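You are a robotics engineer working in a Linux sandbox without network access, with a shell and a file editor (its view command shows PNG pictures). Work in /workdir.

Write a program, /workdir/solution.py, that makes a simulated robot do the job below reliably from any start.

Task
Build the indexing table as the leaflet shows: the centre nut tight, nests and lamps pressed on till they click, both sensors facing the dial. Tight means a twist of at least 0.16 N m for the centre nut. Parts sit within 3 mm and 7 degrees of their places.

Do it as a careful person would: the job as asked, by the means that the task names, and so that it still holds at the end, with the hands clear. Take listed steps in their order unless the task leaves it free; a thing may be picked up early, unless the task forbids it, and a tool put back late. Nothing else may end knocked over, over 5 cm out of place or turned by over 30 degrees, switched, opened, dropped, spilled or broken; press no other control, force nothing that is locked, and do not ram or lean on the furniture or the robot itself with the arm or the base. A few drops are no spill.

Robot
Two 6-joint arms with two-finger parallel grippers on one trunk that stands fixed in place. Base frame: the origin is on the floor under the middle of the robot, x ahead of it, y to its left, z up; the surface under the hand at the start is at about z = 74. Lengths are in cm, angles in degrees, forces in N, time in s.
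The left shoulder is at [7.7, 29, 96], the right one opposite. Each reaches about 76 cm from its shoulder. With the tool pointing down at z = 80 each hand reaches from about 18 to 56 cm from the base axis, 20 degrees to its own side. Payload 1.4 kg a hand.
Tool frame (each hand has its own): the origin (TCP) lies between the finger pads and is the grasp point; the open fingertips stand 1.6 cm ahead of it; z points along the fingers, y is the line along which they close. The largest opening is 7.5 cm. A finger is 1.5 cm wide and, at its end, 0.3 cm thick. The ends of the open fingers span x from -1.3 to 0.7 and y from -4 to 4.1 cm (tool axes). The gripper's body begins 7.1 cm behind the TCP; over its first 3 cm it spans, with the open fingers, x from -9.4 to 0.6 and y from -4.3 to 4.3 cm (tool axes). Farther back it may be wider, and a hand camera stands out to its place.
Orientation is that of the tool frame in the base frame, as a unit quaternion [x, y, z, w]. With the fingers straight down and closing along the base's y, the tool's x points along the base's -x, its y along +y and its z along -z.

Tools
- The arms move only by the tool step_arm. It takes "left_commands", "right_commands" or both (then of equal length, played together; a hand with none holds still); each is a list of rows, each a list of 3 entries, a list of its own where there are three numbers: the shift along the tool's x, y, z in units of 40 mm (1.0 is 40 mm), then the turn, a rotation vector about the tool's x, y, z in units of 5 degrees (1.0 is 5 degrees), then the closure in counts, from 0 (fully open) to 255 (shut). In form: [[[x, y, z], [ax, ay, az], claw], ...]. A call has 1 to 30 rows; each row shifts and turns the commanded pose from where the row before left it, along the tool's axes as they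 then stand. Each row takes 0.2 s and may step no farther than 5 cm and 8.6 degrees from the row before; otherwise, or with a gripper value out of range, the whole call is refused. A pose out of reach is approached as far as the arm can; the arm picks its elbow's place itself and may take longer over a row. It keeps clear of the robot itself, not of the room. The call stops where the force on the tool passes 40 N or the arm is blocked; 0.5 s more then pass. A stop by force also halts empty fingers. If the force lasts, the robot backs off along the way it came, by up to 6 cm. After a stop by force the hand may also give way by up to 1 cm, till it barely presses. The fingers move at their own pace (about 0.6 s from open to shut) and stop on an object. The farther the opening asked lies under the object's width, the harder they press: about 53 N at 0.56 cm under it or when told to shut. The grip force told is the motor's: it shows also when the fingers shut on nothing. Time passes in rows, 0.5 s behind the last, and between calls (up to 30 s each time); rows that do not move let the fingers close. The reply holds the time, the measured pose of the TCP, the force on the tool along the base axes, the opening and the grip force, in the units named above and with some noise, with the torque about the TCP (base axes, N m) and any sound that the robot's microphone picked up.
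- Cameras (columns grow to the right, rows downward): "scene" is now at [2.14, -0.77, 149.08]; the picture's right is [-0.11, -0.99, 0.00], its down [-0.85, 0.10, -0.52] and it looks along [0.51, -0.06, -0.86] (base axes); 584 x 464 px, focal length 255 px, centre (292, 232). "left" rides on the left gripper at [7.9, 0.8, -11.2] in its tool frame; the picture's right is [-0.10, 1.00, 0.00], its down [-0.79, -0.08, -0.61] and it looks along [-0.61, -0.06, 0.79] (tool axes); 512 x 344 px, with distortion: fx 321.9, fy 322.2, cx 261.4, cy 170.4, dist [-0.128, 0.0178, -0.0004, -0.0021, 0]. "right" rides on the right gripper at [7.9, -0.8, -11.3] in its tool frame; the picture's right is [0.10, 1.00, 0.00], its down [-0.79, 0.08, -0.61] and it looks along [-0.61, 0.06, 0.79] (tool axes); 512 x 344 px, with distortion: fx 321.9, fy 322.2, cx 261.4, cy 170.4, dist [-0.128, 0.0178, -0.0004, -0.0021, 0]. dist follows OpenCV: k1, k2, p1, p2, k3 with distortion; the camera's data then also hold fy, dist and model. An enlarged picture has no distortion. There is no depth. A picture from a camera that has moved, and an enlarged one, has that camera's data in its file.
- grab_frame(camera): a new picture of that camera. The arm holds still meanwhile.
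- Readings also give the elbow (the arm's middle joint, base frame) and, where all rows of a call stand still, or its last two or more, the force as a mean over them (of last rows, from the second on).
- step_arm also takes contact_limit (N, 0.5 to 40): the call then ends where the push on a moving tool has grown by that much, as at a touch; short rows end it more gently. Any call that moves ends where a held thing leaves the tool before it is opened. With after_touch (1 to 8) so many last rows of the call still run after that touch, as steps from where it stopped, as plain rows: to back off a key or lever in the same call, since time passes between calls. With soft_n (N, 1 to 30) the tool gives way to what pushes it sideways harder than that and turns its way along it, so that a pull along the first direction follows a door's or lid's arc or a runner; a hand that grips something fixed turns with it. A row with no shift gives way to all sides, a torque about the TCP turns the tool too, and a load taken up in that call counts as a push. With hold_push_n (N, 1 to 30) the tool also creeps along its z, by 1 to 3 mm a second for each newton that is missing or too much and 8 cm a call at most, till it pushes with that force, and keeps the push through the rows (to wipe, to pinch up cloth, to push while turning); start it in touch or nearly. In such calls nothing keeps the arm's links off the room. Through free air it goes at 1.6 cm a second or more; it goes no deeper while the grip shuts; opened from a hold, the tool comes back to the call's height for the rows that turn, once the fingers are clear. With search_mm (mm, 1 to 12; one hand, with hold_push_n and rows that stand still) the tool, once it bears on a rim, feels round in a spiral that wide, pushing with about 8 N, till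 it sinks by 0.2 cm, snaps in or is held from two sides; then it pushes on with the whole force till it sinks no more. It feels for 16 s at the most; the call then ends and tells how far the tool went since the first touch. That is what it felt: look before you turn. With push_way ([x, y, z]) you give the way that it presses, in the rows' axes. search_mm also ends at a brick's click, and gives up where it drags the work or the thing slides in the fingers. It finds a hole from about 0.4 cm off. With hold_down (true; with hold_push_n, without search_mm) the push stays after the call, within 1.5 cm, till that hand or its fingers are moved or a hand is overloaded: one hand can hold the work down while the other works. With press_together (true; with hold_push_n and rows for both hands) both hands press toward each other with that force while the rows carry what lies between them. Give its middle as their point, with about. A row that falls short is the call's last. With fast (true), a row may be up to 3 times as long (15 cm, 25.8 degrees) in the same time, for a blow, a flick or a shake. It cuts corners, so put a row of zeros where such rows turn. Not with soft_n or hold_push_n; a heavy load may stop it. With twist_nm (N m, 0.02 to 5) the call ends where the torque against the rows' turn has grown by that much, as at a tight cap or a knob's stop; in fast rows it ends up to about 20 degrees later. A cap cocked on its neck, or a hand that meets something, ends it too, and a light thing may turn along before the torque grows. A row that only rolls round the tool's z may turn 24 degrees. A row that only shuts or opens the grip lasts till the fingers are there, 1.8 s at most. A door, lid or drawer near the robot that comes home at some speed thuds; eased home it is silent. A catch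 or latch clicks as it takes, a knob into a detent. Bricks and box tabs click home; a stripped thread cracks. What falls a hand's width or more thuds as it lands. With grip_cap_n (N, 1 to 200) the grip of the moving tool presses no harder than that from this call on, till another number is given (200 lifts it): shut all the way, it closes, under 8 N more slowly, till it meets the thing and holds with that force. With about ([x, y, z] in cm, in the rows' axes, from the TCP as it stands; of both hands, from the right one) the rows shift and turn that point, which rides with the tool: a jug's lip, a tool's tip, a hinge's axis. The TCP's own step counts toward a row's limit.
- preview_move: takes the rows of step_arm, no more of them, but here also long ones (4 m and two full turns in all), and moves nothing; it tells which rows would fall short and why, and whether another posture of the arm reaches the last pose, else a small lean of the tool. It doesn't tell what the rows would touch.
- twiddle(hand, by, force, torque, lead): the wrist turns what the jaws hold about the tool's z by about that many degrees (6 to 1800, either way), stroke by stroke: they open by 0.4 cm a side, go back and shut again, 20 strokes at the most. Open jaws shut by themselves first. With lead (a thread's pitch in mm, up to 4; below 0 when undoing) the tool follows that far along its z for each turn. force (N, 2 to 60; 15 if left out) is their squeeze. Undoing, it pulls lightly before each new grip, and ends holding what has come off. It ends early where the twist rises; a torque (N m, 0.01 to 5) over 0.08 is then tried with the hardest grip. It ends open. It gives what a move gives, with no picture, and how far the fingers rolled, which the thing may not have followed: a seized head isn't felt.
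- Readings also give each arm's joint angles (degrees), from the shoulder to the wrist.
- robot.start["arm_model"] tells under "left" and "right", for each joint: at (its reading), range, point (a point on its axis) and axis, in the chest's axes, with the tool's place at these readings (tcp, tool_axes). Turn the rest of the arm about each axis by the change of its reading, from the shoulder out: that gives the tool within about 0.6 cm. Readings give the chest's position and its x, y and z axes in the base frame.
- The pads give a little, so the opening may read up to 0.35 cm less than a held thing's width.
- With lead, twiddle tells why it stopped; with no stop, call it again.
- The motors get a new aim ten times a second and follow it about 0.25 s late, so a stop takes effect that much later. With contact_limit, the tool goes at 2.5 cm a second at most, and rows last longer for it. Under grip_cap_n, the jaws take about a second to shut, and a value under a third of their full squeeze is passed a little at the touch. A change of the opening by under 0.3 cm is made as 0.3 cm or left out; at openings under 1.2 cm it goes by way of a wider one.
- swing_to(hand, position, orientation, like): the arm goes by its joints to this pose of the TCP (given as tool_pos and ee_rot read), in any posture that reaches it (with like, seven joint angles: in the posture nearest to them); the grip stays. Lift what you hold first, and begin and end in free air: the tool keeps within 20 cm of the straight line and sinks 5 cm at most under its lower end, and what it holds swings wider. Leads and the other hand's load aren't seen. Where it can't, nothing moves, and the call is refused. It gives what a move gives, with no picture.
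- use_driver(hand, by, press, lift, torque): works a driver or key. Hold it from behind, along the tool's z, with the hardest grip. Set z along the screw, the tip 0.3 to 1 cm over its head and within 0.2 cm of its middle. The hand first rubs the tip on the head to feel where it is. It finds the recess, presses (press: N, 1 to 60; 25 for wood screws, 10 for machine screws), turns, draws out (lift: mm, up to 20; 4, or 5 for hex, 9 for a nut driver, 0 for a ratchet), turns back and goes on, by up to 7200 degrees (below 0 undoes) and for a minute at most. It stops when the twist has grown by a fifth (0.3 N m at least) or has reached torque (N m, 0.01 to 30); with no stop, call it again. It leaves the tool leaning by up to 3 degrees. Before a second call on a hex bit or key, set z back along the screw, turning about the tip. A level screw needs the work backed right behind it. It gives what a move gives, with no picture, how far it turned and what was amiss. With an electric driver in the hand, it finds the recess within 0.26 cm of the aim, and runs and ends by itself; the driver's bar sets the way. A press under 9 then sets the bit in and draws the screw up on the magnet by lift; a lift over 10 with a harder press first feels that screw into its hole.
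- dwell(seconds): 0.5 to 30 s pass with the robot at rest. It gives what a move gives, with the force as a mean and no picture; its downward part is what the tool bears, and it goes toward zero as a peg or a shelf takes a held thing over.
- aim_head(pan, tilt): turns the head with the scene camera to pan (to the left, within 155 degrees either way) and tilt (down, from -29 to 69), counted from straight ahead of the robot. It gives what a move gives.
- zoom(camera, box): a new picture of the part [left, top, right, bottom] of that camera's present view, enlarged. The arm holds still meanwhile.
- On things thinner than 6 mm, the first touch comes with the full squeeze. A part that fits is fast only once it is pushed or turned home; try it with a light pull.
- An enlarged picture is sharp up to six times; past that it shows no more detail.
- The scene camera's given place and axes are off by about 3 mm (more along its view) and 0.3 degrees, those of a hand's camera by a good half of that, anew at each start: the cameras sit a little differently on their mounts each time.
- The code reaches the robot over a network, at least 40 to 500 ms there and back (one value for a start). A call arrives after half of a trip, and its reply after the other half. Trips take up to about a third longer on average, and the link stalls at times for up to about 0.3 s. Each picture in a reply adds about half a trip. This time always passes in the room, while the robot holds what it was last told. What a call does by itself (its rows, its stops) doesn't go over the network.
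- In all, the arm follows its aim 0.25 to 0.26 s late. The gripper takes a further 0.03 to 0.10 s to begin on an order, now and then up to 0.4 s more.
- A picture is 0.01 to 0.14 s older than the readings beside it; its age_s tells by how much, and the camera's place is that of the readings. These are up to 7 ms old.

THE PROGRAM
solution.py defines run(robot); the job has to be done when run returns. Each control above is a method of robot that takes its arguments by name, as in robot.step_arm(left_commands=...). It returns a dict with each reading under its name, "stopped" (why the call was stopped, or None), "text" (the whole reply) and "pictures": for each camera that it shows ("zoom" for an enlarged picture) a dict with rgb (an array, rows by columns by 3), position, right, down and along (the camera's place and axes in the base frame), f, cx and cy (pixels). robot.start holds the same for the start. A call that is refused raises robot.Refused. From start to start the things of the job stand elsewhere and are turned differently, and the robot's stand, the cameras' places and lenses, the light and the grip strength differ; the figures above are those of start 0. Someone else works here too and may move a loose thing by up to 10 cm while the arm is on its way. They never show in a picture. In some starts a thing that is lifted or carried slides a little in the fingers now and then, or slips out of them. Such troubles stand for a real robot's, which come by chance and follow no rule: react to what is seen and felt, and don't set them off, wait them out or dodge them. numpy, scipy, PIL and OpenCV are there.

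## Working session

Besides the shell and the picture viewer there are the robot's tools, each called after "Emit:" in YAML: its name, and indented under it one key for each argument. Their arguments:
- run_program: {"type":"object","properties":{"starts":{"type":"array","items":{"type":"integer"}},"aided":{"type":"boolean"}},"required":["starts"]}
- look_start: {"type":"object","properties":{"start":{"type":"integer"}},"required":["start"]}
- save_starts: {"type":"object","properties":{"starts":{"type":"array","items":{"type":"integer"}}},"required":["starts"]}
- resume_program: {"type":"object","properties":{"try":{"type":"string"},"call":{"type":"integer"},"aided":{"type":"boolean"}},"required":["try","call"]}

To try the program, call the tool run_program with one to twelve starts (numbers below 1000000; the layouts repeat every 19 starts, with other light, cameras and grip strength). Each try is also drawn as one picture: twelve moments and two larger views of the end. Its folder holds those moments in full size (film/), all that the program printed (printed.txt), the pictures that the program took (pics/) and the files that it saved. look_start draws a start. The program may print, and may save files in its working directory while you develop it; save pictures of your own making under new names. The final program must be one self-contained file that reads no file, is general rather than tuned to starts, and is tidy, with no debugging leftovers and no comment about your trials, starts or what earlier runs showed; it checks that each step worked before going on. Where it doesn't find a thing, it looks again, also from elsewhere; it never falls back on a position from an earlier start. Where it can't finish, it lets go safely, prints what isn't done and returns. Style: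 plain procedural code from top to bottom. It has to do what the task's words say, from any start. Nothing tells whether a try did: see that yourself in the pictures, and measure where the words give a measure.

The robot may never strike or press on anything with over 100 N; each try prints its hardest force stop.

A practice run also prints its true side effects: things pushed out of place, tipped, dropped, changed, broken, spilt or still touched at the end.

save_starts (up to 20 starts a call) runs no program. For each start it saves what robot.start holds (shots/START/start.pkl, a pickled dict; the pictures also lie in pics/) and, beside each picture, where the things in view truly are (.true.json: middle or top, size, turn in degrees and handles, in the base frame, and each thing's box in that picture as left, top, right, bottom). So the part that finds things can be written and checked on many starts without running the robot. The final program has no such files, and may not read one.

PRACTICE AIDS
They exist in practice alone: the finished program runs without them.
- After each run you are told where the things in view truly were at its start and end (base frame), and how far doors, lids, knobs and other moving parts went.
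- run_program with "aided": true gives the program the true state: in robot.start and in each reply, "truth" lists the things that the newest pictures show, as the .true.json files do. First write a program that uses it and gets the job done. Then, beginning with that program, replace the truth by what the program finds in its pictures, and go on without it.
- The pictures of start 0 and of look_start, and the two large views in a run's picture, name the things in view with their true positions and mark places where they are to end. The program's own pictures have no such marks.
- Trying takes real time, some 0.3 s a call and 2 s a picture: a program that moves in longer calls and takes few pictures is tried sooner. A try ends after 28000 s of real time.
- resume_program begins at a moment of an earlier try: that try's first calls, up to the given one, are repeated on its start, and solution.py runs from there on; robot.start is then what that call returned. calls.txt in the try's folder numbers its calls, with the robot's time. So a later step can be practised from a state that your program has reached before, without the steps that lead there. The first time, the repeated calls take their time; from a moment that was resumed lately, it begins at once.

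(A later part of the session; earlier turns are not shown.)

```bash
cd /workdir && cat src/8_moves.py
```

```text
# ---------------------------------------------------------------- looking round

def find_fixtures(job):
    """Finds the base plate, the leaflet and the bench; the plate also shows how the head camera is off."""
    for pan in (0, 20, -20):
        take_readings(job, job.robot.aim_head(pan=pan, tilt=58))
        wide, close = bench_pictures(job)
        found = find_base(close)
        if found["share"] > 0.3:
            break
    require(found["share"] > 0.3, "the base plate is not in sight")
    job.base = flat(*found["pose"][:2, 3], PLATE_Z, yaw_of(found["pose"]))
    wide["pose"] = job.head = job.base @ inv(found["pose"]) @ close["pose"]
    job.leaflet = find_leaflet(wide, job.base)["pose"]
    job.bench = find_bench(wide, job.base)


def survey(job):
    """Sees with the head camera which parts are still where they were, and gives its finds of the others."""
    view = dict(bench_pictures(job)[1], pose=job.head)
    for step in reversed(done_steps(job)):
        if step.rise < 2 and not step.fasten and all(other.on != step.name for other in done_steps(job)):
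            found = fit(view, KINDS[step.kind].model, step.part.pose, (0.15, 0.15, 0.05, 0.5, 0.5, 3),
                        fixed_solids(job, step.part))
            log('  still', step.name, found["share"], found["count"])
            if found["count"] > 40 and found["share"] < 0.66:
                step.part.pose, step.part = None, None
    for part in loose_parts(job):
        if in_sight(job, view, part):
            find = locate_at(view, part.kind, part.pose, fixed_solids(job, part), part.astray)
            part.pose = find.pose if find.score > 0.35 else None
    log('  missing', [p.kind for p in missing_parts(job)] if len(missing_parts(job)) < 9 else 'many'); sought = missing_parts(job)
    finds = find_parts(job, view)
    log('SURVEY', [(p.kind, None if p.pose is None else p.pose[:3, 3], p.astray) for p in sought if len(sought) < 9 or p.pose is None or p.astray]); keep_survey(job, view)
    return finds


def look_from(job, arm, point, turn, tilt, distance):
    """A picture of a point from a hand that is turned aside so far and tilted at least so much."""
    x, y, _ = point - shoulder(arm.hand)
    R = tool_turn(np.degrees(np.arctan2(y, x)) + turn, tilt + np.arange(0, 30, 5))
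    poses = frame(point - R @ (distance * np.array([-0.42, 0, 0.9]) + arm.mount[:3, 3]), R)
    poses[:, 2, 3] = np.maximum(poses[:, 2, 3], PLATE_Z + 13)
    travel(job, arm, poses[(strain(arm, poses) + 0.1 * np.arange(len(poses))).argmin()])
    return hand_view(job, arm)


def calibrate_on_base(job, arm):
    """Looks at the base plate from several sides and fits the arm's errors."""
    for side in ((0, 0, 32), (-55, 5, 29), (-20, 25, 27), (20, 0, 25), (55, 15, 27)):
        view = look_from(job, arm, apply(job.base, (1.5, -2, 0)), *side)
        if not arm.sightings:
            on_plate = silhouette(view, BASE[:1], job.base) > 0
            arm.gain = arm.gain * 146 / np.median(view["rgb"][on_plate], 0)
            view = hand_view(job, arm)
        blockers = in_the_way(arm) + solids_of(job.parts)
        guesses = [job.base @ flat(yaw=yaw) for yaw in range(-8, 9, 2)]
        pose, _ = search(view, BASE, guesses, 4, blockers, pixels_per_cm=4)
        found = fit(view, BASE, pose, (2, 2, 2, 5, 5, 5), blockers, (14, 10, 7, 5, 3, 2))
        if found["share"] > 0.45:
            note_sighting(arm, found)
            calibrate(job, arm)
    log('CAL', arm.hand, len(arm.sightings), arm.errors)
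    require(len(arm.sightings) >= 3, "the hand's camera doesn't see the base plate")


def search_by_hand(job, arm):
    """Looks for missing parts behind the table, on it and beside it, from where the head can't look."""
    side, arm.asked_gap = SIDES[arm.hand], OPENING
    for x, y, turn in ((17, 2 * side, -35), (0, 0, -20), (-5, 0, 45), (10, 35 * side, 0)):
        if missing_parts(job):
            view = look_from(job, arm, apply(job.base, (x, y, 0)), turn * side, -5, 30)
            find_parts(job, view, in_the_way(arm))
            log('  by hand', arm.hand, x, y, [p.kind for p in missing_parts(job)]); keep_survey(job, view)


def look_round(job):
    """Finds the parts. Where the next one shows nowhere clearly, the best hint of it is to be looked at."""
    if job.base is None:
        find_fixtures(job)
    hints = survey(job)
    for arm in job.arms.values():
        if len(arm.sightings) < 3:
            calibrate_on_base(job, arm)
        search_by_hand(job, arm)
        park(job, arm)
    step = next_step(job)
    if step and not loose_parts(job, step.kind):
        accept(job, [find for find in hints if find.kind == step.kind], 0.1)
        log('HINT', [(p.pose[:3, 3], lean_of(p.pose)) for p in loose_parts(job, step.kind)])


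def close_view(job, arm, kind, pose, spare):
    middle, size = extent(KINDS[kind].model)
    return hand_view(job, arm, apply(pose, middle), size + spare)


def right_way_round(view, name, pose, blockers):
    """Of a part's pose and those that look alike, the one that the picture bears out best."""
    kind = KINDS[name]
    if not len(kind.alike) or (name == "post" and lean_of(pose) < 40):
        return pose
    poses, scores = [pose, *(pose @ other for other in kind.alike)], []
    for guess in poses:
        found = fit(view, kind.model, guess, (0.15, 0.15, 0.15, 1, 1, 1), blockers, (6, 3))
        marks = fit(view, kind.marks, found["pose"], (0.05, 0.05, 0.05, 0.1, 0.1, 0.1), blockers, (3, 2))
        scores.append(found["share"] + search(view, kind.model, [found["pose"]], 0.08, blockers, 14)[1]
                      + (marks["share"] - 0.5 if marks["count"] else 0))
    log('  alike', scores[0], np.sort(scores)[::-1][:3])
    return poses[np.argmax(scores)] if max(scores) > scores[0] + (0.15 if kind.marks else 0.05) else pose


def seen_near(view, name, given, radius, blockers, may_lean):
    """The pose that a close view gives to a part within radius of a given one, and a score."""
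    kind, pose = KINDS[name], given
    spread = (0.6, 0.6, 0.5, *[6 if may_lean else 0.3] * 2, 5 if kind.turn else 0.01)
    span = 180 if name == "crank" else 42
    for slide, yaws, pixels_per_cm in ((radius, range(-span, span + 1, 6), 8), (0.25, range(-12, 13, 3), 14)):
        pivot = frame(apply(pose, (0, 0, kind.height / 2)))
        guesses = [pivot @ flat(yaw=yaw) @ inv(pivot) @ pose for yaw in (yaws if kind.turn or may_lean else [0])]
        best, score = max(ranked(view, kind.model, guesses, slide, blockers, pixels_per_cm, level=False),
                          key=lambda result: result[1] - 0.001 * min(norm(step_to(pose, result[0])[3:]), 50))
        fits = [fit(view, kind.model, start, spread, blockers, (12, 8, 5, 3)) for start in (pose, best)]
        found = fits[0] if fits[0]["share"] > fits[1]["share"] + 0.1 else fits[1]
        pose = found["pose"] @ flat(yaw=0 if kind.turn else -step_to(given, found["pose"])[5])
    return pose, score + found["share"]


def look_at(job, arm, part, given, first=False):
    """Where the hand's camera sees a resting part. A first look also sees which way round it lies."""
    model, radius = KINDS[part.kind].model, 1.8 if first else 0.6
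    view = close_view(job, arm, part.kind, given, radius)
    blockers = in_the_way(arm) + scenery(job, part)
    if len(visible_edges(view, model, given, blockers)[0]) < 25:
        return given
    pose, score = seen_near(view, part.kind, given, radius, blockers, (first and part.astray) or lean_of(given) > 8)
    if first and part.astray:
        guesses = ways_to_rest(part.kind, middle_of(part.kind, given)[:3, 3])
        for guess, _ in ranked(view, model, guesses, radius, blockers, level=False)[:3]:
            other = seen_near(view, part.kind, guess, 0.6, blockers, True)
            log('  anyhow', score, other[1], lean_of(pose), lean_of(other[0]))
            pose, score = other if other[1] > score + 0.15 else (pose, score)
    log('  look', part.kind, score, step_to(part.pose, pose))
    if score < 1.05 or count_near(part.kind, pose, [step.part for step in done_steps(job)], 1.5):
        part.pose = None
    require(part.pose is not None, "it isn't where it was")
    return right_way_round(view, part.kind, pose, blockers) if first else pose


def note_pose(part, pose):
    part.astray = part.astray or lean_of(pose) > 20
    part.pose = pose if part.astray else flat(*pose[:2, 3], BENCH_Z, yaw_of(pose))


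# ---------------------------------------------------------------- taking parts

def held_pose(arm):
    return tool_pose(arm) @ arm.hold


def holding_at(arm, place, height=0.0):
    """The tool's pose that has the held part so high over a place."""
    return raised(place, height) @ inv(arm.hold)


def squeezed(kind, hold):
    """The pose in the tool that the flat jaws give to a part: between them, and square to them."""
    across, middle = hold[1, :3], flat(z=KINDS[kind].height / 2)
    square = across * (np.abs(across) == np.abs(across).max() if KINDS[kind].flats else [1, 1, 0])
    hold = hold @ middle @ frame(R=Rotation.align_vectors([across], [square])[0].as_matrix())
    return flat(y=-hold[1, 3]) @ hold @ inv(middle)


def close_on(job, arm, part, pose, grip, force):
    """Brings the open jaws round a resting part, by sight, and shuts them on it; gives its pose."""
    width = KINDS[part.kind].width
    for _ in range(3):
        creep(job, arm, pose @ grip)
        pose = look_at(job, arm, part, pose)
        miss = apply(tool_pose(arm), PAD) - apply(pose @ grip, PAD)
        log('  grip miss', miss)
        if (norm(miss[:2]) < 0.3 and abs(miss[2]) < 0.2) or miss[2] > 1.2:
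            break
    require(norm(miss) < 0.7, "the jaws don't get round it")
    set_gap(job, arm, 0, grip_cap_n=force)
    log('  gap', arm.gap)
    require(0.7 * width < arm.gap < width + 0.6, "the jaws missed it")
    arm.load, arm.hold = part, squeezed(part.kind, inv(tool_pose(arm)) @ pose)
    part.pose, part.astray = None, True
    return pose


def pick_up(job, arm, part, grip):
    """Looks at a part from above and grips it, unless it lies so that another grip has to be chosen."""
    kind, planned = KINDS[part.kind], part.pose
    above = apply(planned, kind.corners)[:, 2].max() + 2.6 - apply(planned @ grip, PAD)[2]
    arm.asked_gap = kind.width * (np.abs(grip[:3, 1]).sum() if kind.flats else 1) + JAW_PLAY
    travel(job, arm, raised(planned @ grip, max(HOVER, above)))
    stay(job, arm)
    pose = look_at(job, arm, part, planned, first=True)
    note_pose(part, pose)
    change = step_to(planned, part.pose)
    if norm(change[:3]) > 1.2 or norm(change[3:]) > 10 or np.isinf(strain(arm, [part.pose @ grip])[0]):
        log('  REPLAN', change)
        return
    move(job, arm, raised(pose @ grip, 1.5))
    pose = look_at(job, arm, part, pose)
    short = norm(apply(grip, PAD)[:2])
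    if short > 0.1 and not kind.flats and not part.astray:
        grip = deepened(job, arm, part, planned, pose, grip)
    creep(job, arm, raised(pose @ grip, 1.0))
    close_on(job, arm, part, pose, grip, LIGHT_GRIP if short > 0.5 else FIRM_GRIP)


def check_hold(job, arm):
    """Sees that the part is still in the fingers, and measures it anew where it has slid."""
    kind, guess = KINDS[arm.load.kind], held_pose(arm)
    if arm.gap < 0.6 * kind.width:
        arm.load = None
    require(arm.load is not None, "it slipped out of the fingers")
    view = close_view(job, arm, arm.load.kind, guess, 0.8)
    blockers = placed(fingers_at(arm.gap), tool_pose(arm)) + scenery(job)
    pivot = middle_of(arm.load.kind, guess) @ flat(yaw=yaw_of(tool_pose(arm) @ flat(yaw=90)) - 90)
    spin = 3 if kind.turn and not kind.flats else 0.1
    firm = fit_about(view, kind.model, guess, pivot, (0.05, 0.05, 0.05, 0.2, 0.5, spin), blockers)
    best, best_score, starts = firm["pose"], firm["share"] + 0.1, [guess]
    if firm["share"] < 0.7:
        guesses = [raised(pivot, -drop) @ frame(R=rot("y", lean) @ rot("z", yaw)) @ inv(pivot) @ guess
                   for drop in (0, 0.4, 0.8, 1.2) for lean in (0, -8, 8, -16, 16)
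                   for yaw in ((0, -6, 6, -12, 12) if spin > 1 else (0,))]
        starts += [tool_pose(arm) @ squeezed(arm.load.kind, inv(tool_pose(arm)) @ start)
                   for start, _ in ranked(view, kind.model, guesses, 0.4, blockers, 12, level=False)[:5]]
    for start in starts:
        slid = fit_about(view, kind.model, start, pivot, (0.5, 0.1, 0.5, 0.3, 5, spin), blockers, (10, 6, 4, 3))
        shown = min(1, slid["count"] / max(firm["count"], 1))
        score = slid["share"] * shown ** 0.5 - 0.006 * norm(step_to(guess, slid["pose"])[3:])
        if score > best_score:
            best, best_score = slid["pose"], score
    log('  hold', firm["share"], firm["count"], step_to(pivot, best @ inv(guess) @ pivot), best_score, 'SLID' if best is not firm["pose"] else '')
    arm.hold = inv(tool_pose(arm)) @ best


def open_jaws(job, arm):
    """Takes the strain off a part that stands, and opens the jaws round it."""
    part = arm.load
    part.pose, arm.load = held_pose(arm), None
    play(job, arm, paced(arm, [arm.motors + arm.droop], 1.0))
    set_gap(job, arm, KINDS[part.kind].width + JAW_PLAY)


def let_go(job, arm):
    open_jaws(job, arm)
    move(job, arm, raised(tool_pose(arm), HOVER))


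# ---------------------------------------------------------------- putting parts on

# Where to aim at each try: off by so much in x and y, and turned by so much.
TRIES = [(0, 0, 0), (0, 0, 0), (0, 0, 0), (0.14, 0, 1.5), (-0.07, 0.12, -1.5), (-0.07, -0.12, 0),
         (-0.22, 0, 3), (0.11, -0.19, -3), (0.11, 0.19, 0), (0, 0, 0), (0.3, 0, -5), (0, 0.3, 5),
         (-0.3, 0, 0), (0, -0.3, 0)]


def see_seat(job, arm, step):
    """A step's seat as this arm sees it now: by the base plate first, then by what it sits on."""
    view, shift = hand_view(job, arm), np.eye(4)
    built = placed(BASE, job.base) + solids_of(other.part for other in done_steps(job))
    found = fit_about(view, built, np.eye(4), job.base, (0.2, 0.2, 0.2, 0.3, 0.3, 0.3), in_the_way(arm))
    found["pose"] = found["pose"] @ job.base
    if found["share"] > 0.4:
        before = camera_pose(arm)
        note_sighting(arm, found)
        calibrate(job, arm)
        view["pose"] = camera_pose(arm)
        shift = view["pose"] @ inv(before) @ found["pose"] @ inv(job.base)
    carrier = job.steps.get(step.on)
    while carrier and carrier.on and not KINDS[carrier.kind].turn:
        carrier = job.steps[carrier.on]
    if carrier is None or not KINDS[carrier.kind].turn:
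        return shift @ seat_of(job, step)
    riders = [other.part for other in done_steps(job) if rides_on(job, other, carrier)]
    found = fit_about(view, solids_of(riders), shift, shift @ carrier.part.pose, (0.06, 0.06, 0.04, 0.15, 0.15, 2),
                      in_the_way(arm) + placed(scenery(job, *riders), shift))
    log('  carrier', carrier.name, found["step"], found["share"], found["count"], 'yaw', carrier.yaw + found["step"][5])
    if found["share"] < 0.4:
        return shift @ seat_of(job, step)
    seat = found["pose"] @ seat_of(job, step)
    carrier.yaw = np.clip(carrier.yaw + found["step"][5], -6, 6)
    restack(job)
    return seat


def height_over(arm, place):
    return held_pose(arm)[2, 3] - place[2, 3]


def sink(job, arm, place, top, bottom):
    """Lowers the held part past the height top, bit by bit while it goes; tells how high it stops."""
    goal = top - 0.6
    while True:
        lower(job, arm, holding_at(arm, place, goal), 3.5)
        height = height_over(arm, place)
        log('  sink', goal, step_to(place, held_pose(arm)))
        if goal <= bottom or height > goal + 0.3:
            return height
        goal = max(height - 1.0, bottom)


def wiggle(job, arm, place, height):
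    """Turns a part that has caught on its shaft to and fro, under a light push."""
    yaws = (1.5, 3, 4.5, 1.5, -1.5, -3, -4.5, -2, 1, 0)
    play(job, arm, leading(arm, [holding_at(arm, place @ flat(yaw=yaw), height - 0.3) for yaw in yaws], 3.5))


def holds_fast(job, arm):
    """Tries with a light pull whether the held part is fastened."""
    pose = held_pose(arm)
    lower(job, arm, holding_at(arm, pose, 0.4), -5)
    lifted = height_over(arm, pose)
    lower(job, arm, holding_at(arm, pose), 1)
    log('  pull', lifted)
    return lifted < 0.75


def click_home(job, arm):
    """Presses harder and harder until the part clicks, and eases off again; tells whether it did."""
    joints = arm.motors
    for push in (18, 23, 28, 33, 38):
        if not arm.load.clicked:
            play(job, arm, paced(arm, [joints + bearing(arm, joints, push)], 0.6))
            log('  press', push, arm.load.clicked, job.robot.last[arm.hand + '_wrist_force'])
    stay(job, arm, joints)
    log('  click', arm.load.clicked, arm.hand)
    require(arm.load.clicked or not holds_fast(job, arm), "it is stuck without a click")
    return arm.load.clicked


def feel_on(job, arm, step, turn):
    """Carries the held part to its seat and tries round about until it goes on; gives the seat as seen."""
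    seat, height, entered = seat_of(job, step), step.rise, False
    travel(job, arm, holding_at(arm, seat @ turn, step.rise + 1.6))
    for count, (x, y, yaw) in enumerate(TRIES):
        if count % 3 == 0 or entered:
            hover = holding_at(arm, seat @ turn, min(step.rise, height + 1) + 1.0)
            settle(job, arm, hover, learning=0 if count else 0.3)
            check_hold(job, arm)
            seat = see_seat(job, arm, step)
        place = seat @ flat(x, y, 0, yaw) @ turn
        settle(job, arm, holding_at(arm, place, min(step.rise, height + 0.3) + 0.6))
        log('  hover', count, step_to(seat @ turn, held_pose(arm)))
        height = sink(job, arm, place, min(step.rise, height + 0.3), step.rest - 0.2)
        if step.rest + 0.3 < height < step.rise - 0.9:
            wiggle(job, arm, place, height)
            log('  wiggled', height, height_over(arm, place))
            height = sink(job, arm, place, height_over(arm, place), step.rest - 0.2)
        entered = height < step.rest + (0.1 if step.fasten == "screw" else 0.2) + 0.015 * count
        if entered and (step.fasten != "click" or click_home(job, arm)):
            log('  HOME', step.name, count, step_to(seat @ turn, held_pose(arm)))
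            return seat
    raise RuntimeError("it doesn't go on")


def stroke(job, arm, place, grip, end, drop=0.0, push=0.0, **options):
    """Takes a grip round an upright axis to the turn end; gives how far that was clockwise, and any stop."""
    def still_to_go():
        return yaw_of(inv(place @ flat(yaw=end)) @ tool_pose(arm) @ inv(grip))

    angle = still_to_go()
    poses = [place @ flat(0, 0, -share * drop, end + (1 - share) * angle) @ grip for share in np.linspace(0, 1, 40)[1:]]
    stopped = play(job, arm, paced(arm, leading(arm, poses, push), 4.0), **options)["stopped"]
    return angle - still_to_go(), stopped


def turn_nut(job, arm, seat, turns, push):
    """One stroke down the thread under a light grip, which ends where the twist rises."""
    place, drop = frame(held_pose(arm)[:3, 3], seat[:3, :3]), THREAD_PITCH * (turns[0] - turns[1]) / 360
    return stroke(job, arm, place, inv(arm.hold), turns[1], drop, push, twist_nm=0.28, grip_cap_n=LIGHT_GRIP)


def tighten(job, arm):
    """Turns the nut on in small steps; tells whether the twist shows it to be tight."""
    start, twists = held_pose(arm), []
    for turned in range(3, 46, 3):
        reply = play(job, arm, leading(arm, [holding_at(arm, start @ flat(yaw=-turned))] * 3))
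        twists.append(reply[arm.hand + "_torque"][2])
        log('  tighten', turned, reply[arm.hand + "_torque"])
        if twists[-1] > 0.45:
            return True
    return np.median(twists[-7:]) > 0.3


def screw_down(job, arm, seat, turns):
    """Runs the caught nut down its thread, gripping it anew for each stroke, and tightens it."""
    nut, grip = arm.load, inv(arm.hold)
    grip[:3, 3] -= np.r_[apply(grip, PAD)[:2], apply(grip, FINGERS[1]["corners"])[:, 2].min() - KINDS["nut"].tips[0]]
    seen, left, firm = held_pose(arm), min(height_over(arm, seat), THREAD_LENGTH), False
    for _ in range(50):
        place = frame(seen[:3, 3], seat[:3, :3])
        open_jaws(job, arm)
        stroke(job, arm, place, grip, turns[0])
        seen = close_on(job, arm, nut, place @ flat(yaw=turns[0]), grip, FIRM_GRIP if firm else LIGHT_GRIP)
        if firm and tighten(job, arm):
            return
        turned, stopped = (0, None) if firm else turn_nut(job, arm, seat, turns, 0)
        left -= THREAD_PITCH * turned / 360
        firm = not firm and (bool(stopped) or left < 0)
        log('  stroke', turned, left, step_to(seat, seen)[:3], firm)
    raise RuntimeError("the nut doesn't get tight")


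def longest_stroke(job, arm, seat):
    """The two turns of the held nut between which the hand moves most freely."""
    turns = np.arange(0, 360, 10)
    costs = turn_costs(job, arm, seat, turns, 0)
    options = [(maximum_filter1d(costs, 2 * half + 1, mode="wrap") - 0.25 * half, half) for half in range(3, 8)]
    costs, half = min(options, key=lambda option: option[0].min())
    require(np.isfinite(costs.min()), "the hand can't turn the nut")
    return turns[costs.argmin()] + 10 * half, turns[costs.argmin()] - 10 * half


def best_turn(job, arm, place, rise):
    """The turn at which the held part is best set at a place."""
    turns = turns_of(arm.load.kind)
    costs = turn_costs(job, arm, place, turns, rise)
    log('  turn cost', costs.min())
    require(np.isfinite(costs.min()), "the hand can't set it there with this grip")
    return turns[costs.argmin()]


def centre_dial(job, arm, step):
    """Turns the dial, by the last part that goes on it, to the middle of its play."""
    dial = job.steps["dial"]
    to_come = [other.name for other in job.steps.values() if other.part is None and rides_on(job, other, dial)]
    for _ in range(3 if to_come == [step.name] else 0):
        see_seat(job, arm, step)
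        turned = yaw_of(inv(job.base) @ dial.part.pose)
        log('  dial turned', turned)
        if abs(turned) < 0.7:
            return
        settle(job, arm, job.base @ flat(yaw=-turned) @ inv(job.base) @ tool_pose(arm))
        dial.yaw -= turned / 2
        restack(job)


def check_seated(job, arm, step):
    """Sees that a part that has been let go sits on its seat; else it counts as loose again."""
    part, kind, seat = step.part, KINDS[step.kind], see_seat(job, arm, step)
    blockers = in_the_way(arm) + placed(scenery(job, part), seat @ inv(seat_of(job, step)))
    spread = (0.1, 0.1, 0.3, 1, 1, 3 if kind.turn else 0.01)
    view = close_view(job, arm, step.kind, seat, 0.5)
    found = fit(view, kind.model, seat, spread, blockers, (12, 8, 5, 3, 2))
    seen = found["pose"] if step.fasten else right_way_round(view, step.kind, found["pose"], blockers)
    miss = step_to(seat, seen)
    log('  SEATED', step.name, miss, found["share"], found["count"])
    sits = found["count"] < 25 or (found["share"] > 0.6 and np.abs(miss[:3]).max() < 0.3 and norm(miss[3:]) < 6)
    if not sits and not part.clicked:
        step.part, part.pose = None, seen
    require(step.part, "it doesn't sit right")
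    step.yaw = miss[5]
    restack(job)


def put_on(job, arm, step):
    """Sets the held part on its seat, unless it is caught there already, fastens it and lets go."""
    part, seat = arm.load, seat_of(job, step)
    turns = longest_stroke(job, arm, seat) if step.fasten == "screw" else [best_turn(job, arm, seat, step.rise)]
    caught = step.fasten and norm(step_to(seat, held_pose(arm))[:3]) < 1.5 and holds_fast(job, arm)
    if not caught:
        seat = feel_on(job, arm, step, flat(yaw=turns[0]))
    if step.fasten == "screw":
        if not caught:
            turn_nut(job, arm, seat, turns, 3)
            require(holds_fast(job, arm), "the nut hasn't caught the thread")
        screw_down(job, arm, seat, turns)
    elif caught:
        settle(job, arm, holding_at(arm, flat(*held_pose(arm)[:3, 3], yaw_of(held_pose(arm)))))
        require(click_home(job, arm), "it doesn't click")
    centre_dial(job, arm, step)
    let_go(job, arm)
    step.part = part
    restack(job)
    check_seated(job, arm, step)


def put_down(job, arm, spot):
    """Sets the held part on the bench, or as near to it as the grip allows."""
    part = arm.load
    if np.isinf(turn_costs(job, arm, spot, turns_of(part.kind), 0).min()):
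        spot = raised(spot, 0.7)
    place = spot @ flat(yaw=best_turn(job, arm, spot, 0))
    travel(job, arm, holding_at(arm, place, 1.5))
    hold = arm.hold
    check_hold(job, arm)
    if np.isinf(turn_costs(job, arm, place, [0], 0)[0]):
        arm.hold = hold
    require(sink(job, arm, place, 0.6, -1.0) < 1.2, "something is in the way on the bench")
    let_go(job, arm)
    part.moves, part.astray = part.moves + 1, False
    note_pose(part, part.pose)
```

```bash
cd /workdir && cat src/7_steps.py && sed -n 800,822p runs/048_start276/log.txt | cut -c1-200 && sed -n 798,820p runs/048_start280/log.txt | cut -c1-200 && sed -n 1248,1260p runs/048_start284/log.txt | cut -c1-240
```

```text
# ---------------------------------------------------------------- the steps of the leaflet

THREAD_LENGTH = 0.7
THREAD_PITCH = 0.125


def leaflet_steps():
    """Each step: the kind of part, the step that it sits on (None: the base plate), its pose on
    that, how far it slides down, how it is fastened, and how high it rests until then."""
    def step(name, kind, on, seat, rise, fasten=None, rest=0.0):
        return SimpleNamespace(name=name, kind=kind, on=on, seat=seat, rise=rise, fasten=fasten, rest=rest,
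                               part=None, yaw=0.0)

    steps = [step("tall bush", "tall bush", None, flat(), 7.7),
             step("short bush", "short bush", None, flat(0, -7), 3.3),
             step("crank", "crank", None, flat(0, -7, 1.2, -90), 2.1),
             step("star wheel", "star wheel", None, flat(z=1.8), 5.9),
             step("dial", "dial", "star wheel", flat(z=2.6), 3.3),
             step("centre nut", "nut", None, flat(z=6.7), 1.0, "screw", THREAD_LENGTH)]
    stations = {"blue": 90, "green": 0, "yellow": -90, "red": 180}
    steps += [step("nest for " + shade, "nest", "dial", flat(yaw=yaw) @ flat(5.35, 0, 0.6), 0.6, "click")
              for shade, yaw in stations.items()]
    steps += [step(shade + " workpiece", shade + " workpiece", "nest for " + shade, flat(z=1.05), 0.85)
              for shade in stations]
    posts = {"far": flat(9.6, 0, 0, 180), "left": flat(0, 9.6, 0, -90)}
    steps += [step(side + " post", "post", None, seat, 1.5) for side, seat in posts.items()]
    steps += [step(side + " sensor", "sensor", side + " post", flat(z=6.2), 1.0) for side in posts]
    steps += [step("green lamp", "green lamp", None, flat(8.5, -12.5, 1.4), 0.7, "click", 0.42),
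              step("red lamp", "red lamp", "green lamp", flat(z=3.25), 0.75, "click", 0.42)]
    return {entry.name: entry for entry in steps}


def seat_of(job, step):
    """The pose that a step's part is to have; what it sits on may be turned within its play."""
    below = job.steps.get(step.on)
    return (seat_of(job, below) @ flat(yaw=below.yaw) if below else job.base) @ step.seat


def done_steps(job):
    return [step for step in job.steps.values() if step.part is not None]


def next_step(job):
    return next((step for step in job.steps.values() if step.part is None), None)


def loose_parts(job, kind=None):
    return [part for part in job.parts if kind in (None, part.kind) and part.pose is not None
            and all(part is not step.part for step in job.steps.values())]


def restack(job):
    for step in done_steps(job):
        step.part.pose = seat_of(job, step) @ flat(yaw=step.yaw)


def rides_on(job, step, carrier):
    return step is carrier or (step.on is not None and rides_on(job, job.steps[step.on], carrier))

[829 1140]   sink 0.25 [-0.06  0.13  0.53  0.32  0.03  0.15]
[830 1143]   sink -0.2 [-0.06  0.14  0.46  0.68 -0.05  0.15]
[832 1147]   hover 1 [-0.04 -0.22  1.15 -0.48 -0.06  0.11]
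[833 1149]   sink 0.161 [ 0.02 -0.13  0.15 -0.17 -0.24  0.15]
[834 1152]   sink -0.2 [-0.01 -0.   -0.14  0.08 -0.12 -0.02]
[834 1152]   HOME red workpiece 1 [-0.01 -0.   -0.14  0.08 -0.12 -0.02]
[835 1152]    fit 414 model share 0.89 n 794 [-0.16  0.16 -0.   -0.05 -0.17  0.1 ]
[835 1152]    fit 415 dial share 0.89 n 521 [-0.05  0.01  0.02  0.    0.04 -0.18]
[835 1152]   carrier dial [-0.05  0.01  0.02  0.    0.04 -0.18] 0.887 521 yaw -2.389
[835 1152]   dial turned -2.253
[838 1156]    fit 416 model share 0.85 n 799 [-0.03  0.09  0.1   0.01 -0.09 -0.13]
[838 1156]    fit 417 dial share 0.92 n 520 [-0.05 -0.    0.02  0.01  0.04 -0.66]
[838 1156]   carrier dial [-0.05 -0.    0.02  0.01  0.04 -0.66] 0.919 520 yaw -1.918
[838 1156]   dial turned -1.782
[841 1161]    fit 418 model share 0.83 n 799 [-0.05  0.09  0.06  0.04 -0.05 -0.22]
[841 1161]    fit 419 dial share 0.92 n 520 [-0.05 -0.01  0.02  0.    0.03 -0.77]
[841 1161]   carrier dial [-0.05 -0.01  0.02  0.    0.03 -0.77] 0.921 520 yaw -1.794
[841 1161]   dial turned -1.658
[847 1169]    fit 420 model share 0.87 n 1007 [ 0.01 -0.01  0.17  0.13  0.01 -0.45]
[847 1169]    fit 421 dial share 0.92 n 686 [-0.04 -0.01  0.02 -0.01  0.02 -0.46]
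[847 1169]   carrier dial [-0.04 -0.01  0.02 -0.01  0.02 -0.46] 0.915 686 yaw -1.422
[848 1169]    fit 422 red workpiece share 1.00 n 86 [ 0.01  0.02 -0.02  0.04 -0.18 -0.  ]
[848 1169]    fit 423 red workpiece share 1.00 n 86 [ 0.    0.    0.    0.08 -0.09 -0.  ]
[791 1454]    fit 425 dial share 0.91 n 552 [-0.01 -0.    0.02 -0.    0.02  0.04]
[791 1454]   carrier dial [-0.01 -0.    0.02 -0.    0.02  0.04] 0.915 552 yaw 0.553
[793 1461]   hover 0 [ 0.02  0.1   1.61  0.11  0.11 -0.06]
[794 1464]   sink 0.25 [-0.08 -0.04 -0.02 -0.22  0.24 -0.04]
[795 1466]   sink -0.2 [-0.    0.   -0.07 -0.12  0.01 -0.02]
[795 1466]   HOME red workpiece 0 [-0.    0.   -0.07 -0.12  0.01 -0.02]
[796 1466]    fit 426 model share 0.82 n 767 [-0.17 -0.09  0.11 -0.17  0.03  0.38]
[796 1466]    fit 427 dial share 0.91 n 519 [-0.    0.    0.    0.04 -0.06  1.03]
[796 1466]   carrier dial [-0.    0.    0.    0.04 -0.06  1.03] 0.908 519 yaw 1.586
[796 1466]   dial turned 2.029
[799 1472]    fit 428 model share 0.85 n 784 [-0.06 -0.03  0.11 -0.07  0.07 -0.04]
[799 1472]    fit 429 dial share 0.88 n 515 [-0.01 -0.    0.01 -0.01  0.04 -0.07]
[799 1472]   carrier dial [-0.01 -0.    0.01 -0.01  0.04 -0.07] 0.878 515 yaw 0.501
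[799 1472]   dial turned 0.945
[802 1478]    fit 430 model share 0.75 n 792 [ 0.09 -0.02 -0.03  0.02 -0.16 -0.22]
[802 1478]    fit 431 dial share 0.88 n 529 [-0.05 -0.    0.06 -0.02  0.06 -2.89]
[802 1478]   carrier dial [-0.05 -0.    0.06 -0.02  0.06 -2.89] 0.875 529 yaw -2.865
[802 1478]   dial turned -2.422
[808 1488]    fit 432 model share 0.88 n 950 [-0.01 -0.01  0.11  0.05  0.05 -0.12]
[808 1488]    fit 433 dial share 0.91 n 676 [-0.01 -0.01  0.02 -0.02  0.03 -0.14]
[808 1488]   carrier dial [-0.01 -0.01  0.02 -0.02  0.03 -0.14] 0.908 676 yaw -1.796
[809 1488]    fit 434 red workpiece share 0.99 n 86 [-0.03 -0.01 -0.04  0.06 -0.15  0.  ]
[809 1488]    fit 435 red workpiece share 0.99 n 86 [-0.02 -0.02 -0.02  0.01 -0.14  0.  ]
[996 1379]   turn cost 0.386
[1001 1390]    fit 799 green lamp share 0.77 n 124 [-0.02  0.   -0.02 -0.06 -0.02 -0.  ]
[1001 1390]    fit 800 green lamp share 0.81 n 124 [-0.04 -0.    0.01 -0.1  -0.36 -0.  ]
[1001 1390]   hold 0.774 124 [-0.02  0.   -0.02 -0.06 -0.02 -0.  ] 0.874 
[1002 1390]    fit 801 model share 0.88 n 674 [-0.01 -0.04 -0.2   0.1   0.15 -0.12]
[1004 1394]   hover 0 [-0.03 -0.16  1.86 -0.42 -0.01 -0.05]
[1005 1397]   sink 0.1 [-0.01  0.09  0.53  0.13 -0.06 -0.03]
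[1006 1400]    step_arm r 16  F [1.3, 0.3, 1.8] gap 3.25 59.4 stopped in row 16 (right hand): the force on the tool passed its limit at 40 N (the readings are from after the stop); the commanded pose is now the measured one {'heard': 'snap'
[1007 1401]   press 18 True [1.1, 1.2, 0.6]
[1008 1402]   click True right
[1008 1402]   HOME green lamp 0 [ 0.03  0.02  0.02  0.15 -0.2  -0.1 ]
[1012 1406]    fit 802 model share 0.83 n 817 [-0.    0.02 -0.16  0.14  0.03 -0.19]
[1013 1406]    fit 803 green lamp share 0.96 n 134 [-0.04 -0.03  0.   -0.38  0.36  0.  ]
```

```bash
cd /workdir && ls runs/048_start276 | head -20; cat rep.sh; for d in runs/04[5-8]_start*; do if [ -f $d/log.txt ]; then echo -n "$d "; grep -E "dial turned" $d/log.txt | awk '{printf "%s ", $NF}'; echo -n " | "; grep "carrier dial" $d/log.txt | tail -1 | awk '{print $NF}'; fi; done
```

```text
calls.txt
ck_blue_workpiece.pkl
ck_centre_nut.pkl
ck_crank.pkl
ck_dial.pkl
ck_end.pkl
ck_far_post.pkl
ck_far_sensor.pkl
ck_green_lamp.pkl
ck_green_workpiece.pkl
ck_left_post.pkl
ck_left_sensor.pkl
ck_nest_for_blue.pkl
ck_nest_for_green.pkl
ck_nest_for_red.pkl
ck_nest_for_yellow.pkl
ck_red_lamp.pkl
ck_red_workpiece.pkl
ck_short_bush.pkl
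ck_star_wheel.pkl
#!/bin/bash
# rep.sh <run> : short report
for d in $(ls -d runs/$1_start* | sort -t t -k3 -n); do echo "== $(basename $d) $(grep -h END $d/log.txt | cut -c1-40)"; grep -hE "DROP|REPLAN|TROUBLE|FAILED|CRASH|SLID|SURVEY \[\(|lean [1-9]|, 90\)|short 0.[1-9]|short 1" $d/log.txt | sed 's/array//g; s/  */ /g' | cut -c1-${2:-150} | head -${3:-14}; done
runs/046_start12  | runs/046_start28  | runs/046_start4  | runs/046_start9  | runs/047_start256 -1.289 -0.796 -0.636  | 0.127
runs/047_start264 -2.373 -1.666 -1.387  | -1.167
runs/047_start265 1.026 0.131  | 0.115
runs/047_start266 -2.18 -1.967 -1.753  | -0.294
runs/047_start267 -1.78 -0.852 -0.559  | 0.648
runs/047_start268 -3.492 -1.9 -1.33  | -0.649
runs/047_start269 0.151  | -0.01
runs/047_start270 -1.084 -0.841 -0.784  | -0.19
runs/047_start271 -2.715 -1.837 -1.545  | -0.872
runs/047_start272 -0.187  | -0.071
runs/047_start273 -2.636 -1.414 -1.002  | -0.518
runs/047_start274 1.156 0.838 0.672  | 0.635
runs/048_start275 -1.287 -0.574  | 0.51
runs/048_start276 -2.253 -1.782 -1.658  | -1.422
runs/048_start277 -1.437 -1.483 -0.972  | -0.851
runs/048_start278 -2.568 -1.583 -0.768  | -0.056
runs/048_start279 1.366 1.355 1.107  | 0.0
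runs/048_start280 2.029 0.945 -2.422  | -1.796
runs/048_start281 -1.529 -1.186 -1.011  | -0.553
runs/048_start283 -3.141 -2.608 -1.684  | -0.99
runs/048_start284 0.88 0.516  | 0.703
runs/048_start285 -0.843 -0.533  | -0.858
```

```bash
cd /workdir && cat src/5_arms.py
```

```text
# ---------------------------------------------------------------- the arms

SIDES = {"left": 1, "right": -1}
UPPER_ARM = 26.4
FOREARM = np.array([-6, 0, 24.5])
WRIST = 7.4
HAND = np.array([4.4, 0, 16.63])
FULL_STRETCH = 51.1    # from the shoulder to the wrist; beyond it the arm is too straight to be steered
JOINT_RANGE = np.array([[-145, -88, 2, -88, -88, -118], [145, 118, 175, 88, 88, 118]])
STIFFNESS = np.radians([80, 80, 80, 10, 10, 10])            # N m for each degree that a joint is off its aim
FRICTION = np.array([0.18, 0.7, 0.4, 0.33, 0.27, 0.25])    # how far a moving joint trails its aim
BACKLASH = np.array([0.14, 0, 0, 0, 0.05, 0.05])
SHAKE = np.r_[np.linspace(2.0, 0.45, 12) * (-1) ** np.arange(1, 13), 0]    # in units of friction
OPENING = 7.5
LIGHT_GRIP, FIRM_GRIP = 25, 200
PAD = np.array([0.07, 0, 1.1])     # the middle of the fingertips' pads in the tool frame

# An arm's errors: six joint offsets, a shift of the shoulder, three sags, six of the camera's mount.
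USUAL_ERRORS = np.r_[np.zeros(9), 0.2, 0.25, 0.05, np.zeros(6)]
ERROR_SPREAD = np.r_[0.6, 0.6, 0.6, 3, 3, 4, 1, 1, 0.5, [0.12] * 3, [0.12] * 3, [0.17] * 3]


def shoulder(hand):
    return np.array([6, 30 * SIDES[hand], 96.0])


def forward(hand, joints):
    """The tool's pose at these joint angles; a list of them gives a stack of poses."""
    swing, lift, elbow, pitch, yaw, roll = np.asarray(joints, float).T
    wrist = rot("y", lift + elbow + pitch)
    R = wrist @ rot("x", yaw) @ rot("z", roll)
    place = [2, 0, 0] + rot("y", lift)[..., 2] * UPPER_ARM + rot("y", lift + elbow) @ FOREARM
    return frame(shoulder(hand), rot("z", swing)) @ frame(place + wrist[..., 2] * WRIST + R @ HAND, R)


def inverse(hand, T):
    """The joint angles for a pose or a stack of poses, and how far the arm has to stretch."""
    x, y, z = (T[..., :3, 3] - T[..., :3, :3] @ HAND - shoulder(hand)).T
    swing = np.degrees(np.arctan2(y, x))
    R = rot("z", -swing) @ T[..., :3, :3]
    pitch = np.arctan2(R[..., 0, 2], R[..., 2, 2]) % (2 * np.pi)
    out, up = np.hypot(x, y) - 2 - WRIST * np.sin(pitch), z - WRIST * np.cos(pitch)
    stretch, fore = np.hypot(out, up), norm(FOREARM)
    span = np.clip(stretch, 5, FULL_STRETCH)
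    bend = np.arccos((span ** 2 - UPPER_ARM ** 2 - fore ** 2) / (2 * UPPER_ARM * fore))
    lift = np.arctan2(out, up) - np.arctan2(fore * np.sin(bend), UPPER_ARM + fore * np.cos(bend))
    elbow = bend + np.arctan2(-FOREARM[0], FOREARM[2])
    rest = [lift, elbow, pitch - lift - elbow, -np.arcsin(R[..., 1, 2]), np.arctan2(R[..., 1, 0], R[..., 1, 1])]
    return np.stack([swing, *np.degrees(rest)], -1), stretch


def tool_turn(yaw, tilt):
    """Fingers down and closing level, leaning by tilt toward the bearing yaw."""
    return rot("z", yaw) @ rot("y", -np.asarray(tilt, float)) @ np.diag([-1.0, 1, -1])


def joint_errors(errors, joints):
    """What the true joint angles have beyond the motors': offsets, and sag under the arm's weight."""
    angles = np.radians(np.cumsum(joints[..., 1:4], -1) + [0, -13.8, 0])
    levers = np.cumsum((np.sin(angles) * [2.6, 2.5, 1.5])[..., ::-1], -1)[..., ::-1] - [4, 2.5, 0.4]
    extra = np.zeros(joints.shape)
    extra[..., 1:4] = levers * errors[9:12]
    return errors[:6] + extra


def true_pose(arm, joints, errors):
    return frame(errors[6:9]) @ forward(arm.hand, joints + joint_errors(errors, joints))


def tool_pose(arm):
    return true_pose(arm, arm.motors + arm.slack, arm.errors)


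def camera_pose(arm):
    return tool_pose(arm) @ nudged(arm.mount, arm.errors[12:])


def read_pose(hand, reply):
    return frame(reply[hand + "_tool_pos"], Rotation.from_quat(reply[hand + "_ee_rot"]).as_matrix())


def read_joints(hand, reply):
    """The motors' angles, refined by the finer reading of the tool's pose."""
    told = np.delete(reply[hand + "_joint angles"], 2) - [0, 0, 0, 0, 90, 0]
    joints = told * np.where([1, 0, 0, 0, 1, 1], -SIDES[hand], 1)
    pose, *others = forward(hand, joints + np.vstack([np.zeros(6), 0.1 * np.eye(6)]))
    weights = np.repeat([3, 1], 3)
    slopes = np.array([weights * step_to(pose, other) / 0.1 for other in others])
    miss = weights * step_to(pose, read_pose(hand, reply))
    return joints + np.linalg.solve(slopes @ slopes.T + np.eye(6), slopes @ miss)


def new_arm(hand, start):
    motors, gap = read_joints(hand, start), start[hand + "_finger_gap"]
    mount = inv(read_pose(hand, start)) @ as_view(start["pictures"][hand])["pose"]
    return SimpleNamespace(hand=hand, motors=motors, aim=motors, slack=np.zeros(6), droop=np.zeros(6),
                           mount=mount, body=np.r_[filling(BODY, 1.6), filling(camera_housing(mount), 0.8)],
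                           errors=USUAL_ERRORS, sightings=[], gap=gap, asked_gap=gap, gain=1.0, load=None, hold=None)


def take_readings(job, reply):
    for arm in job.arms.values():
        motors = read_joints(arm.hand, reply)
        arm.slack = np.clip(arm.slack - (motors - arm.motors), -BACKLASH, BACKLASH)
        arm.motors, arm.gap = motors, reply[arm.hand + "_finger_gap"]
        if arm.load is not None:
            heard = str(reply.get("heard"))
            arm.load.clicked = "snap" in heard or (arm.load.clicked and "pop" not in heard)
    return reply


def bearing(arm, joints, push=0.0):
    """How far aims must lie off these joint angles to carry the load and press it down by so many newtons."""
    weight, point = (0, PAD) if arm.load is None else (KINDS[arm.load.kind].weight, arm.hold[:3, 3])
    here, *others = [forward(arm.hand, joints + turn)[..., 2, :] @ np.r_[point, 1]
                     for turn in np.vstack([np.zeros(6), 0.01 * np.eye(6)])]
    levers = (np.stack(others, -1) - here[..., None]) / 100 / np.radians(0.01)
    return arm.droop + (weight - push) * levers / STIFFNESS


def stay(job, arm, joints=None):
    """Tells an arm to be where it is, or at joint angles near by, so that its aim is known."""
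    joints = arm.motors if joints is None else joints
    aim = joints + bearing(arm, joints)
    pose, arm.aim = forward(arm.hand, aim), arm.motors
    with suppress(job.robot.Refused):
        take_readings(job, job.robot.swing_to(hand=arm.hand, position=pose[:3, 3].tolist(),
                                              orientation=Rotation.from_matrix(pose[:3, :3]).as_quat().tolist()))
        arm.aim = aim


def play(job, arm, aims, **options):
    """Plays rows through these joint angles, until they end or are stopped."""
    closure, rows = int(round(255 * (1 - arm.asked_gap / OPENING))), []
    for aim in aims:
        step = step_to(*forward(arm.hand, [arm.aim, aim]))
        count = int(max(norm(step[:3]) / 4.6, norm(step[3:]) / 8)) + 1
        poses = forward(arm.hand, np.linspace(arm.aim, aim, count + 1))
        rows += [[(step[:3] / 4).tolist(), (step[3:] / 5).tolist(), closure] for step in map(step_to, poses, poses[1:])]
        arm.aim = aim
    for first in range(0, len(rows), 30):
        reply = take_readings(job, job.robot.step_arm(**{arm.hand + "_commands": rows[first:first + 30]}, **options))
        if not reply["stopped"] and "out of reach" in reply["text"]:
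            reply = dict(reply, stopped="out of reach")
        if reply["stopped"]:
            slipped = "left the tool" in reply["stopped"]
            if slipped:
                arm.load = None
            stay(job, arm)
            require(not slipped, "it slipped out of the fingers")
            break
    return reply


def paced(arm, aims, pace):
    """Aims along the same way, at most pace apart, with a soft start and end."""
    aims = np.vstack([arm.aim, aims])
    poses = forward(arm.hand, aims)
    steps = np.array(list(map(step_to, poses, poses[1:])))
    effort = np.r_[0, np.cumsum(np.maximum(norm(steps[:, :3]) / pace, norm(steps[:, 3:]) / 7.5) + 1e-6)]
    count = int(np.ceil(effort[-1])) + 1
    speed = np.minimum(np.minimum(np.arange(count), np.arange(count)[::-1]) + 1, 2.0)
    marks = np.cumsum(speed) / speed.sum() * effort[-1]
    return np.array([np.interp(marks, effort, angles) for angles in aims.T]).T


def wanted_angles(arm, poses):
    """Where the motors would have to stand for these poses of the true tool, and the arm's stretch."""
    joints, stretch = inverse(arm.hand, frame(-arm.errors[6:9]) @ np.array(poses))
    return joints - joint_errors(arm.errors, joints), stretch


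def motor_angles(arm, poses):
    return np.clip(wanted_angles(arm, poses)[0], *(JOINT_RANGE + [[1], [-1]]))


def leading(arm, poses, push=0.0, share=1.0):
    """Aims that lead the true tool through poses, ahead of each joint by a share of its friction."""
    goals = motor_angles(arm, poses)
    reached, way, aims = arm.motors + arm.slack, np.zeros(6), []
    for goal in goals:
        moving = np.abs(goal - reached) > 0.05
        reached, way = np.where(moving, goal, reached), np.where(moving, np.sign(goal - reached), way)
        aims.append(reached + way * (share * FRICTION + BACKLASH))
    return aims + bearing(arm, goals, push)


def follow(job, arm, poses, pace=4.0):
    require(not play(job, arm, paced(arm, leading(arm, poses), pace))["stopped"], "the arm met something")


def line(start, end):
    """Poses on the straight way to end, about a centimetre apart."""
    step = step_to(start, end)
    count = int(max(norm(step[:3]), norm(step[3:]) / 4)) + 1
    return [nudged(start, step * share) for share in np.arange(1, count + 1) / count]


def move(job, arm, goal, pace=2.0):
    follow(job, arm, line(tool_pose(arm), goal), pace)


def settle(job, arm, goal, learning=0.0):
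    """Moves to a near pose, where a fading shake frees the joints of their friction and play.

    In free air, a share of what the joints then rest off their goal is learnt as their droop.
    """
    stay(job, arm)
    joints = motor_angles(arm, goal)
    shake = SHAKE[:, None] * (FRICTION + BACKLASH) * [1, 1, 1, -1, 1, 1]
    going = paced(arm, leading(arm, line(tool_pose(arm), goal)), 1.5)
    play(job, arm, np.r_[going, joints + bearing(arm, joints) + shake])
    arm.slack = np.zeros(6)
    arm.droop = arm.droop + learning * np.clip(joints - arm.motors, -0.7, 0.7)


def creep(job, arm, goal):
    """Moves to a near pose without passing it, making up bit by bit for what the joints trail."""
    stay(job, arm)
    joints = motor_angles(arm, goal)
    play(job, arm, paced(arm, leading(arm, line(tool_pose(arm), goal), share=0.5), 1.0))
    for _ in range(6):
        miss = joints - arm.motors - arm.slack
        if norm(tool_pose(arm)[:3, 3] - true_pose(arm, joints, arm.errors)[:3, 3]) < 0.12:
            break
        way, lag = np.sign(miss), arm.aim - bearing(arm, joints) - arm.motors
        lead = way * np.clip(way * lag, 0.5 * FRICTION, 2.2 * FRICTION)
        play(job, arm, [np.where(np.abs(miss) > 0.04, arm.aim - lag + lead + miss, arm.aim)] * 2)


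def lower(job, arm, goal, push):
    """A short, slow move that ends pressing down by so many newtons."""
    joints = motor_angles(arm, goal)
    lead = np.clip((joints - arm.motors) / 0.15, -1, 1) * (FRICTION + BACKLASH)
    going = np.linspace(arm.motors, joints, 6)[1:] + lead + bearing(arm, joints)
    play(job, arm, np.r_[going, np.linspace(going[-1], joints + bearing(arm, joints, push), 4)[1:]])


def set_gap(job, arm, gap, **options):
    arm.asked_gap = min(gap, OPENING)
    play(job, arm, [arm.aim], **options)


# ---------------------------------------------------------------- the gripper and its camera

def hull(corners):
    corners = np.array(corners, float)
    planes = np.unique(ConvexHull(corners).equations.round(6), axis=0)
    return dict(corners=corners, planes=planes, pose=np.eye(4), colour=None)


def box(xs, ys, zs):
    return hull([(x, y, z) for x in xs for y in ys for z in zs])


def finger(side):
    """A finger whose inner face lies at y = 0."""
    sections = [(1.62, -0.45, 0.4, 0.3), (1.42, -0.75, 0.58, 0.35), (-1, -3.1, 0.65, 0.9), (-3.7, -5.8, 0.7, 1.9),
                (-5.3, -7.4, 0.7, 2.5)]
    return hull([(x, side * y, z) for z, back, front, thick in sections for x in (back, front) for y in (0, thick)])


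def camera_housing(mount):
    """A cube behind the camera, and its stalk."""
    cube = dict(box((-1.05, 1.05), (-1.05, 1.05), (-2.1, 0)), pose=mount)
    ends = np.array([[0, 0, mount[2, 3] - 0.8], apply(mount, (0, 0, -1))])
    return [cube, hull([end + (0, y, z) for end in ends for y in (-0.6, 0.6) for z in (-0.6, 0.6)])]


def filling(solids, spacing):
    """Points spread through convex solids."""
    points = []
    for solid in solids:
        corners = corners_of([solid])
        shares = np.linspace(0, 1, int(norm(np.ptp(corners, axis=0)) / spacing) + 2)[:, None, None, None]
        points.append((corners[:, None] * (1 - shares) + corners[None] * shares).reshape(-1, 3))
    points = np.vstack(points)
    return points[np.unique(np.round(points / spacing), axis=0, return_index=True)[1]]


FINGERS = {side: finger(side) for side in (1, -1)}
BODY = [box((-9.4, 0.7), (-5.5, 5.5), (-7.1, -5.3)), box((-9.4, 0.7), (-4.5, 4.5), (-21, -7.1))]
FINGER_POINTS = filling([FINGERS[1]], 0.6)
SIGHT_LINE = np.vstack([np.linspace((7.9, 0, -11.2), (1.2, y, -0.5), 14) for y in (-1, 0, 1)])


def fingers_at(gap):
    return [dict(FINGERS[side], pose=flat(y=side * gap / 2)) for side in (1, -1)]


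def finger_points(gap):
    points = FINGER_POINTS + [0, gap / 2, 0]
    return np.r_[points, points * [1, -1, 1]]


def in_the_way(arm):
    """The solids of a hand that hide things from its camera: the fingers, their carriage and what they hold."""
    solids = fingers_at(arm.gap) + BODY[:1]
    if arm.load is not None:
        solids += placed(KINDS[arm.load.kind].model, arm.hold)
    return placed(solids, tool_pose(arm))


def hand_view(job, arm, middle=None, radius=None):
    """A picture of the hand's camera: all of it, or enlarged round a ball."""
    wide = job.wide[arm.hand]
    size = np.array(wide["rgb"].shape[1::-1], float)
    centre, half = size / 2, size / 2
    if middle is not None:
        view = dict(wide, pose=camera_pose(arm))
        half = half * np.clip(radius * wide["f"] / norm(middle - view["pose"][:3, 3]) / half[1], 0.25, 1)
        centre = np.clip(project(view, middle), half, size - half)
    picture = job.robot.zoom(camera=arm.hand, box=np.r_[centre - half, centre + half].tolist())["pictures"]["zoom"]
    return dict(as_view(picture, arm.gain), pose=camera_pose(arm))


def note_sighting(arm, found):
    """Keeps a fit of the base plate for the arm's calibration."""
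    scatter = np.linalg.inv(found["info"] + 1e-3 * np.eye(6)) + np.diag(np.repeat([0.04, 0.08], 3) ** 2)
    arm.sightings.append((arm.motors + arm.slack, inv(camera_pose(arm)) @ found["pose"],
                          np.linalg.inv(np.linalg.cholesky(scatter))))


def calibrate(job, arm):
    """Fits the arm's errors to all its sightings of the base plate."""
    joints, seen, weights = map(np.array, zip(*arm.sightings))

    def residuals(errors):
        miss = inv(job.base) @ true_pose(arm, joints, errors) @ nudged(arm.mount, errors[12:]) @ seen
        steps = np.c_[miss[:, :3, 3], np.degrees(Rotation.from_matrix(miss[:, :3, :3]).as_rotvec())]
        return np.r_[(weights @ steps[..., None]).ravel(), (errors - USUAL_ERRORS) / ERROR_SPREAD]

    arm.errors = least_squares(residuals, arm.errors, loss="soft_l1", f_scale=2, x_scale=ERROR_SPREAD).x
```

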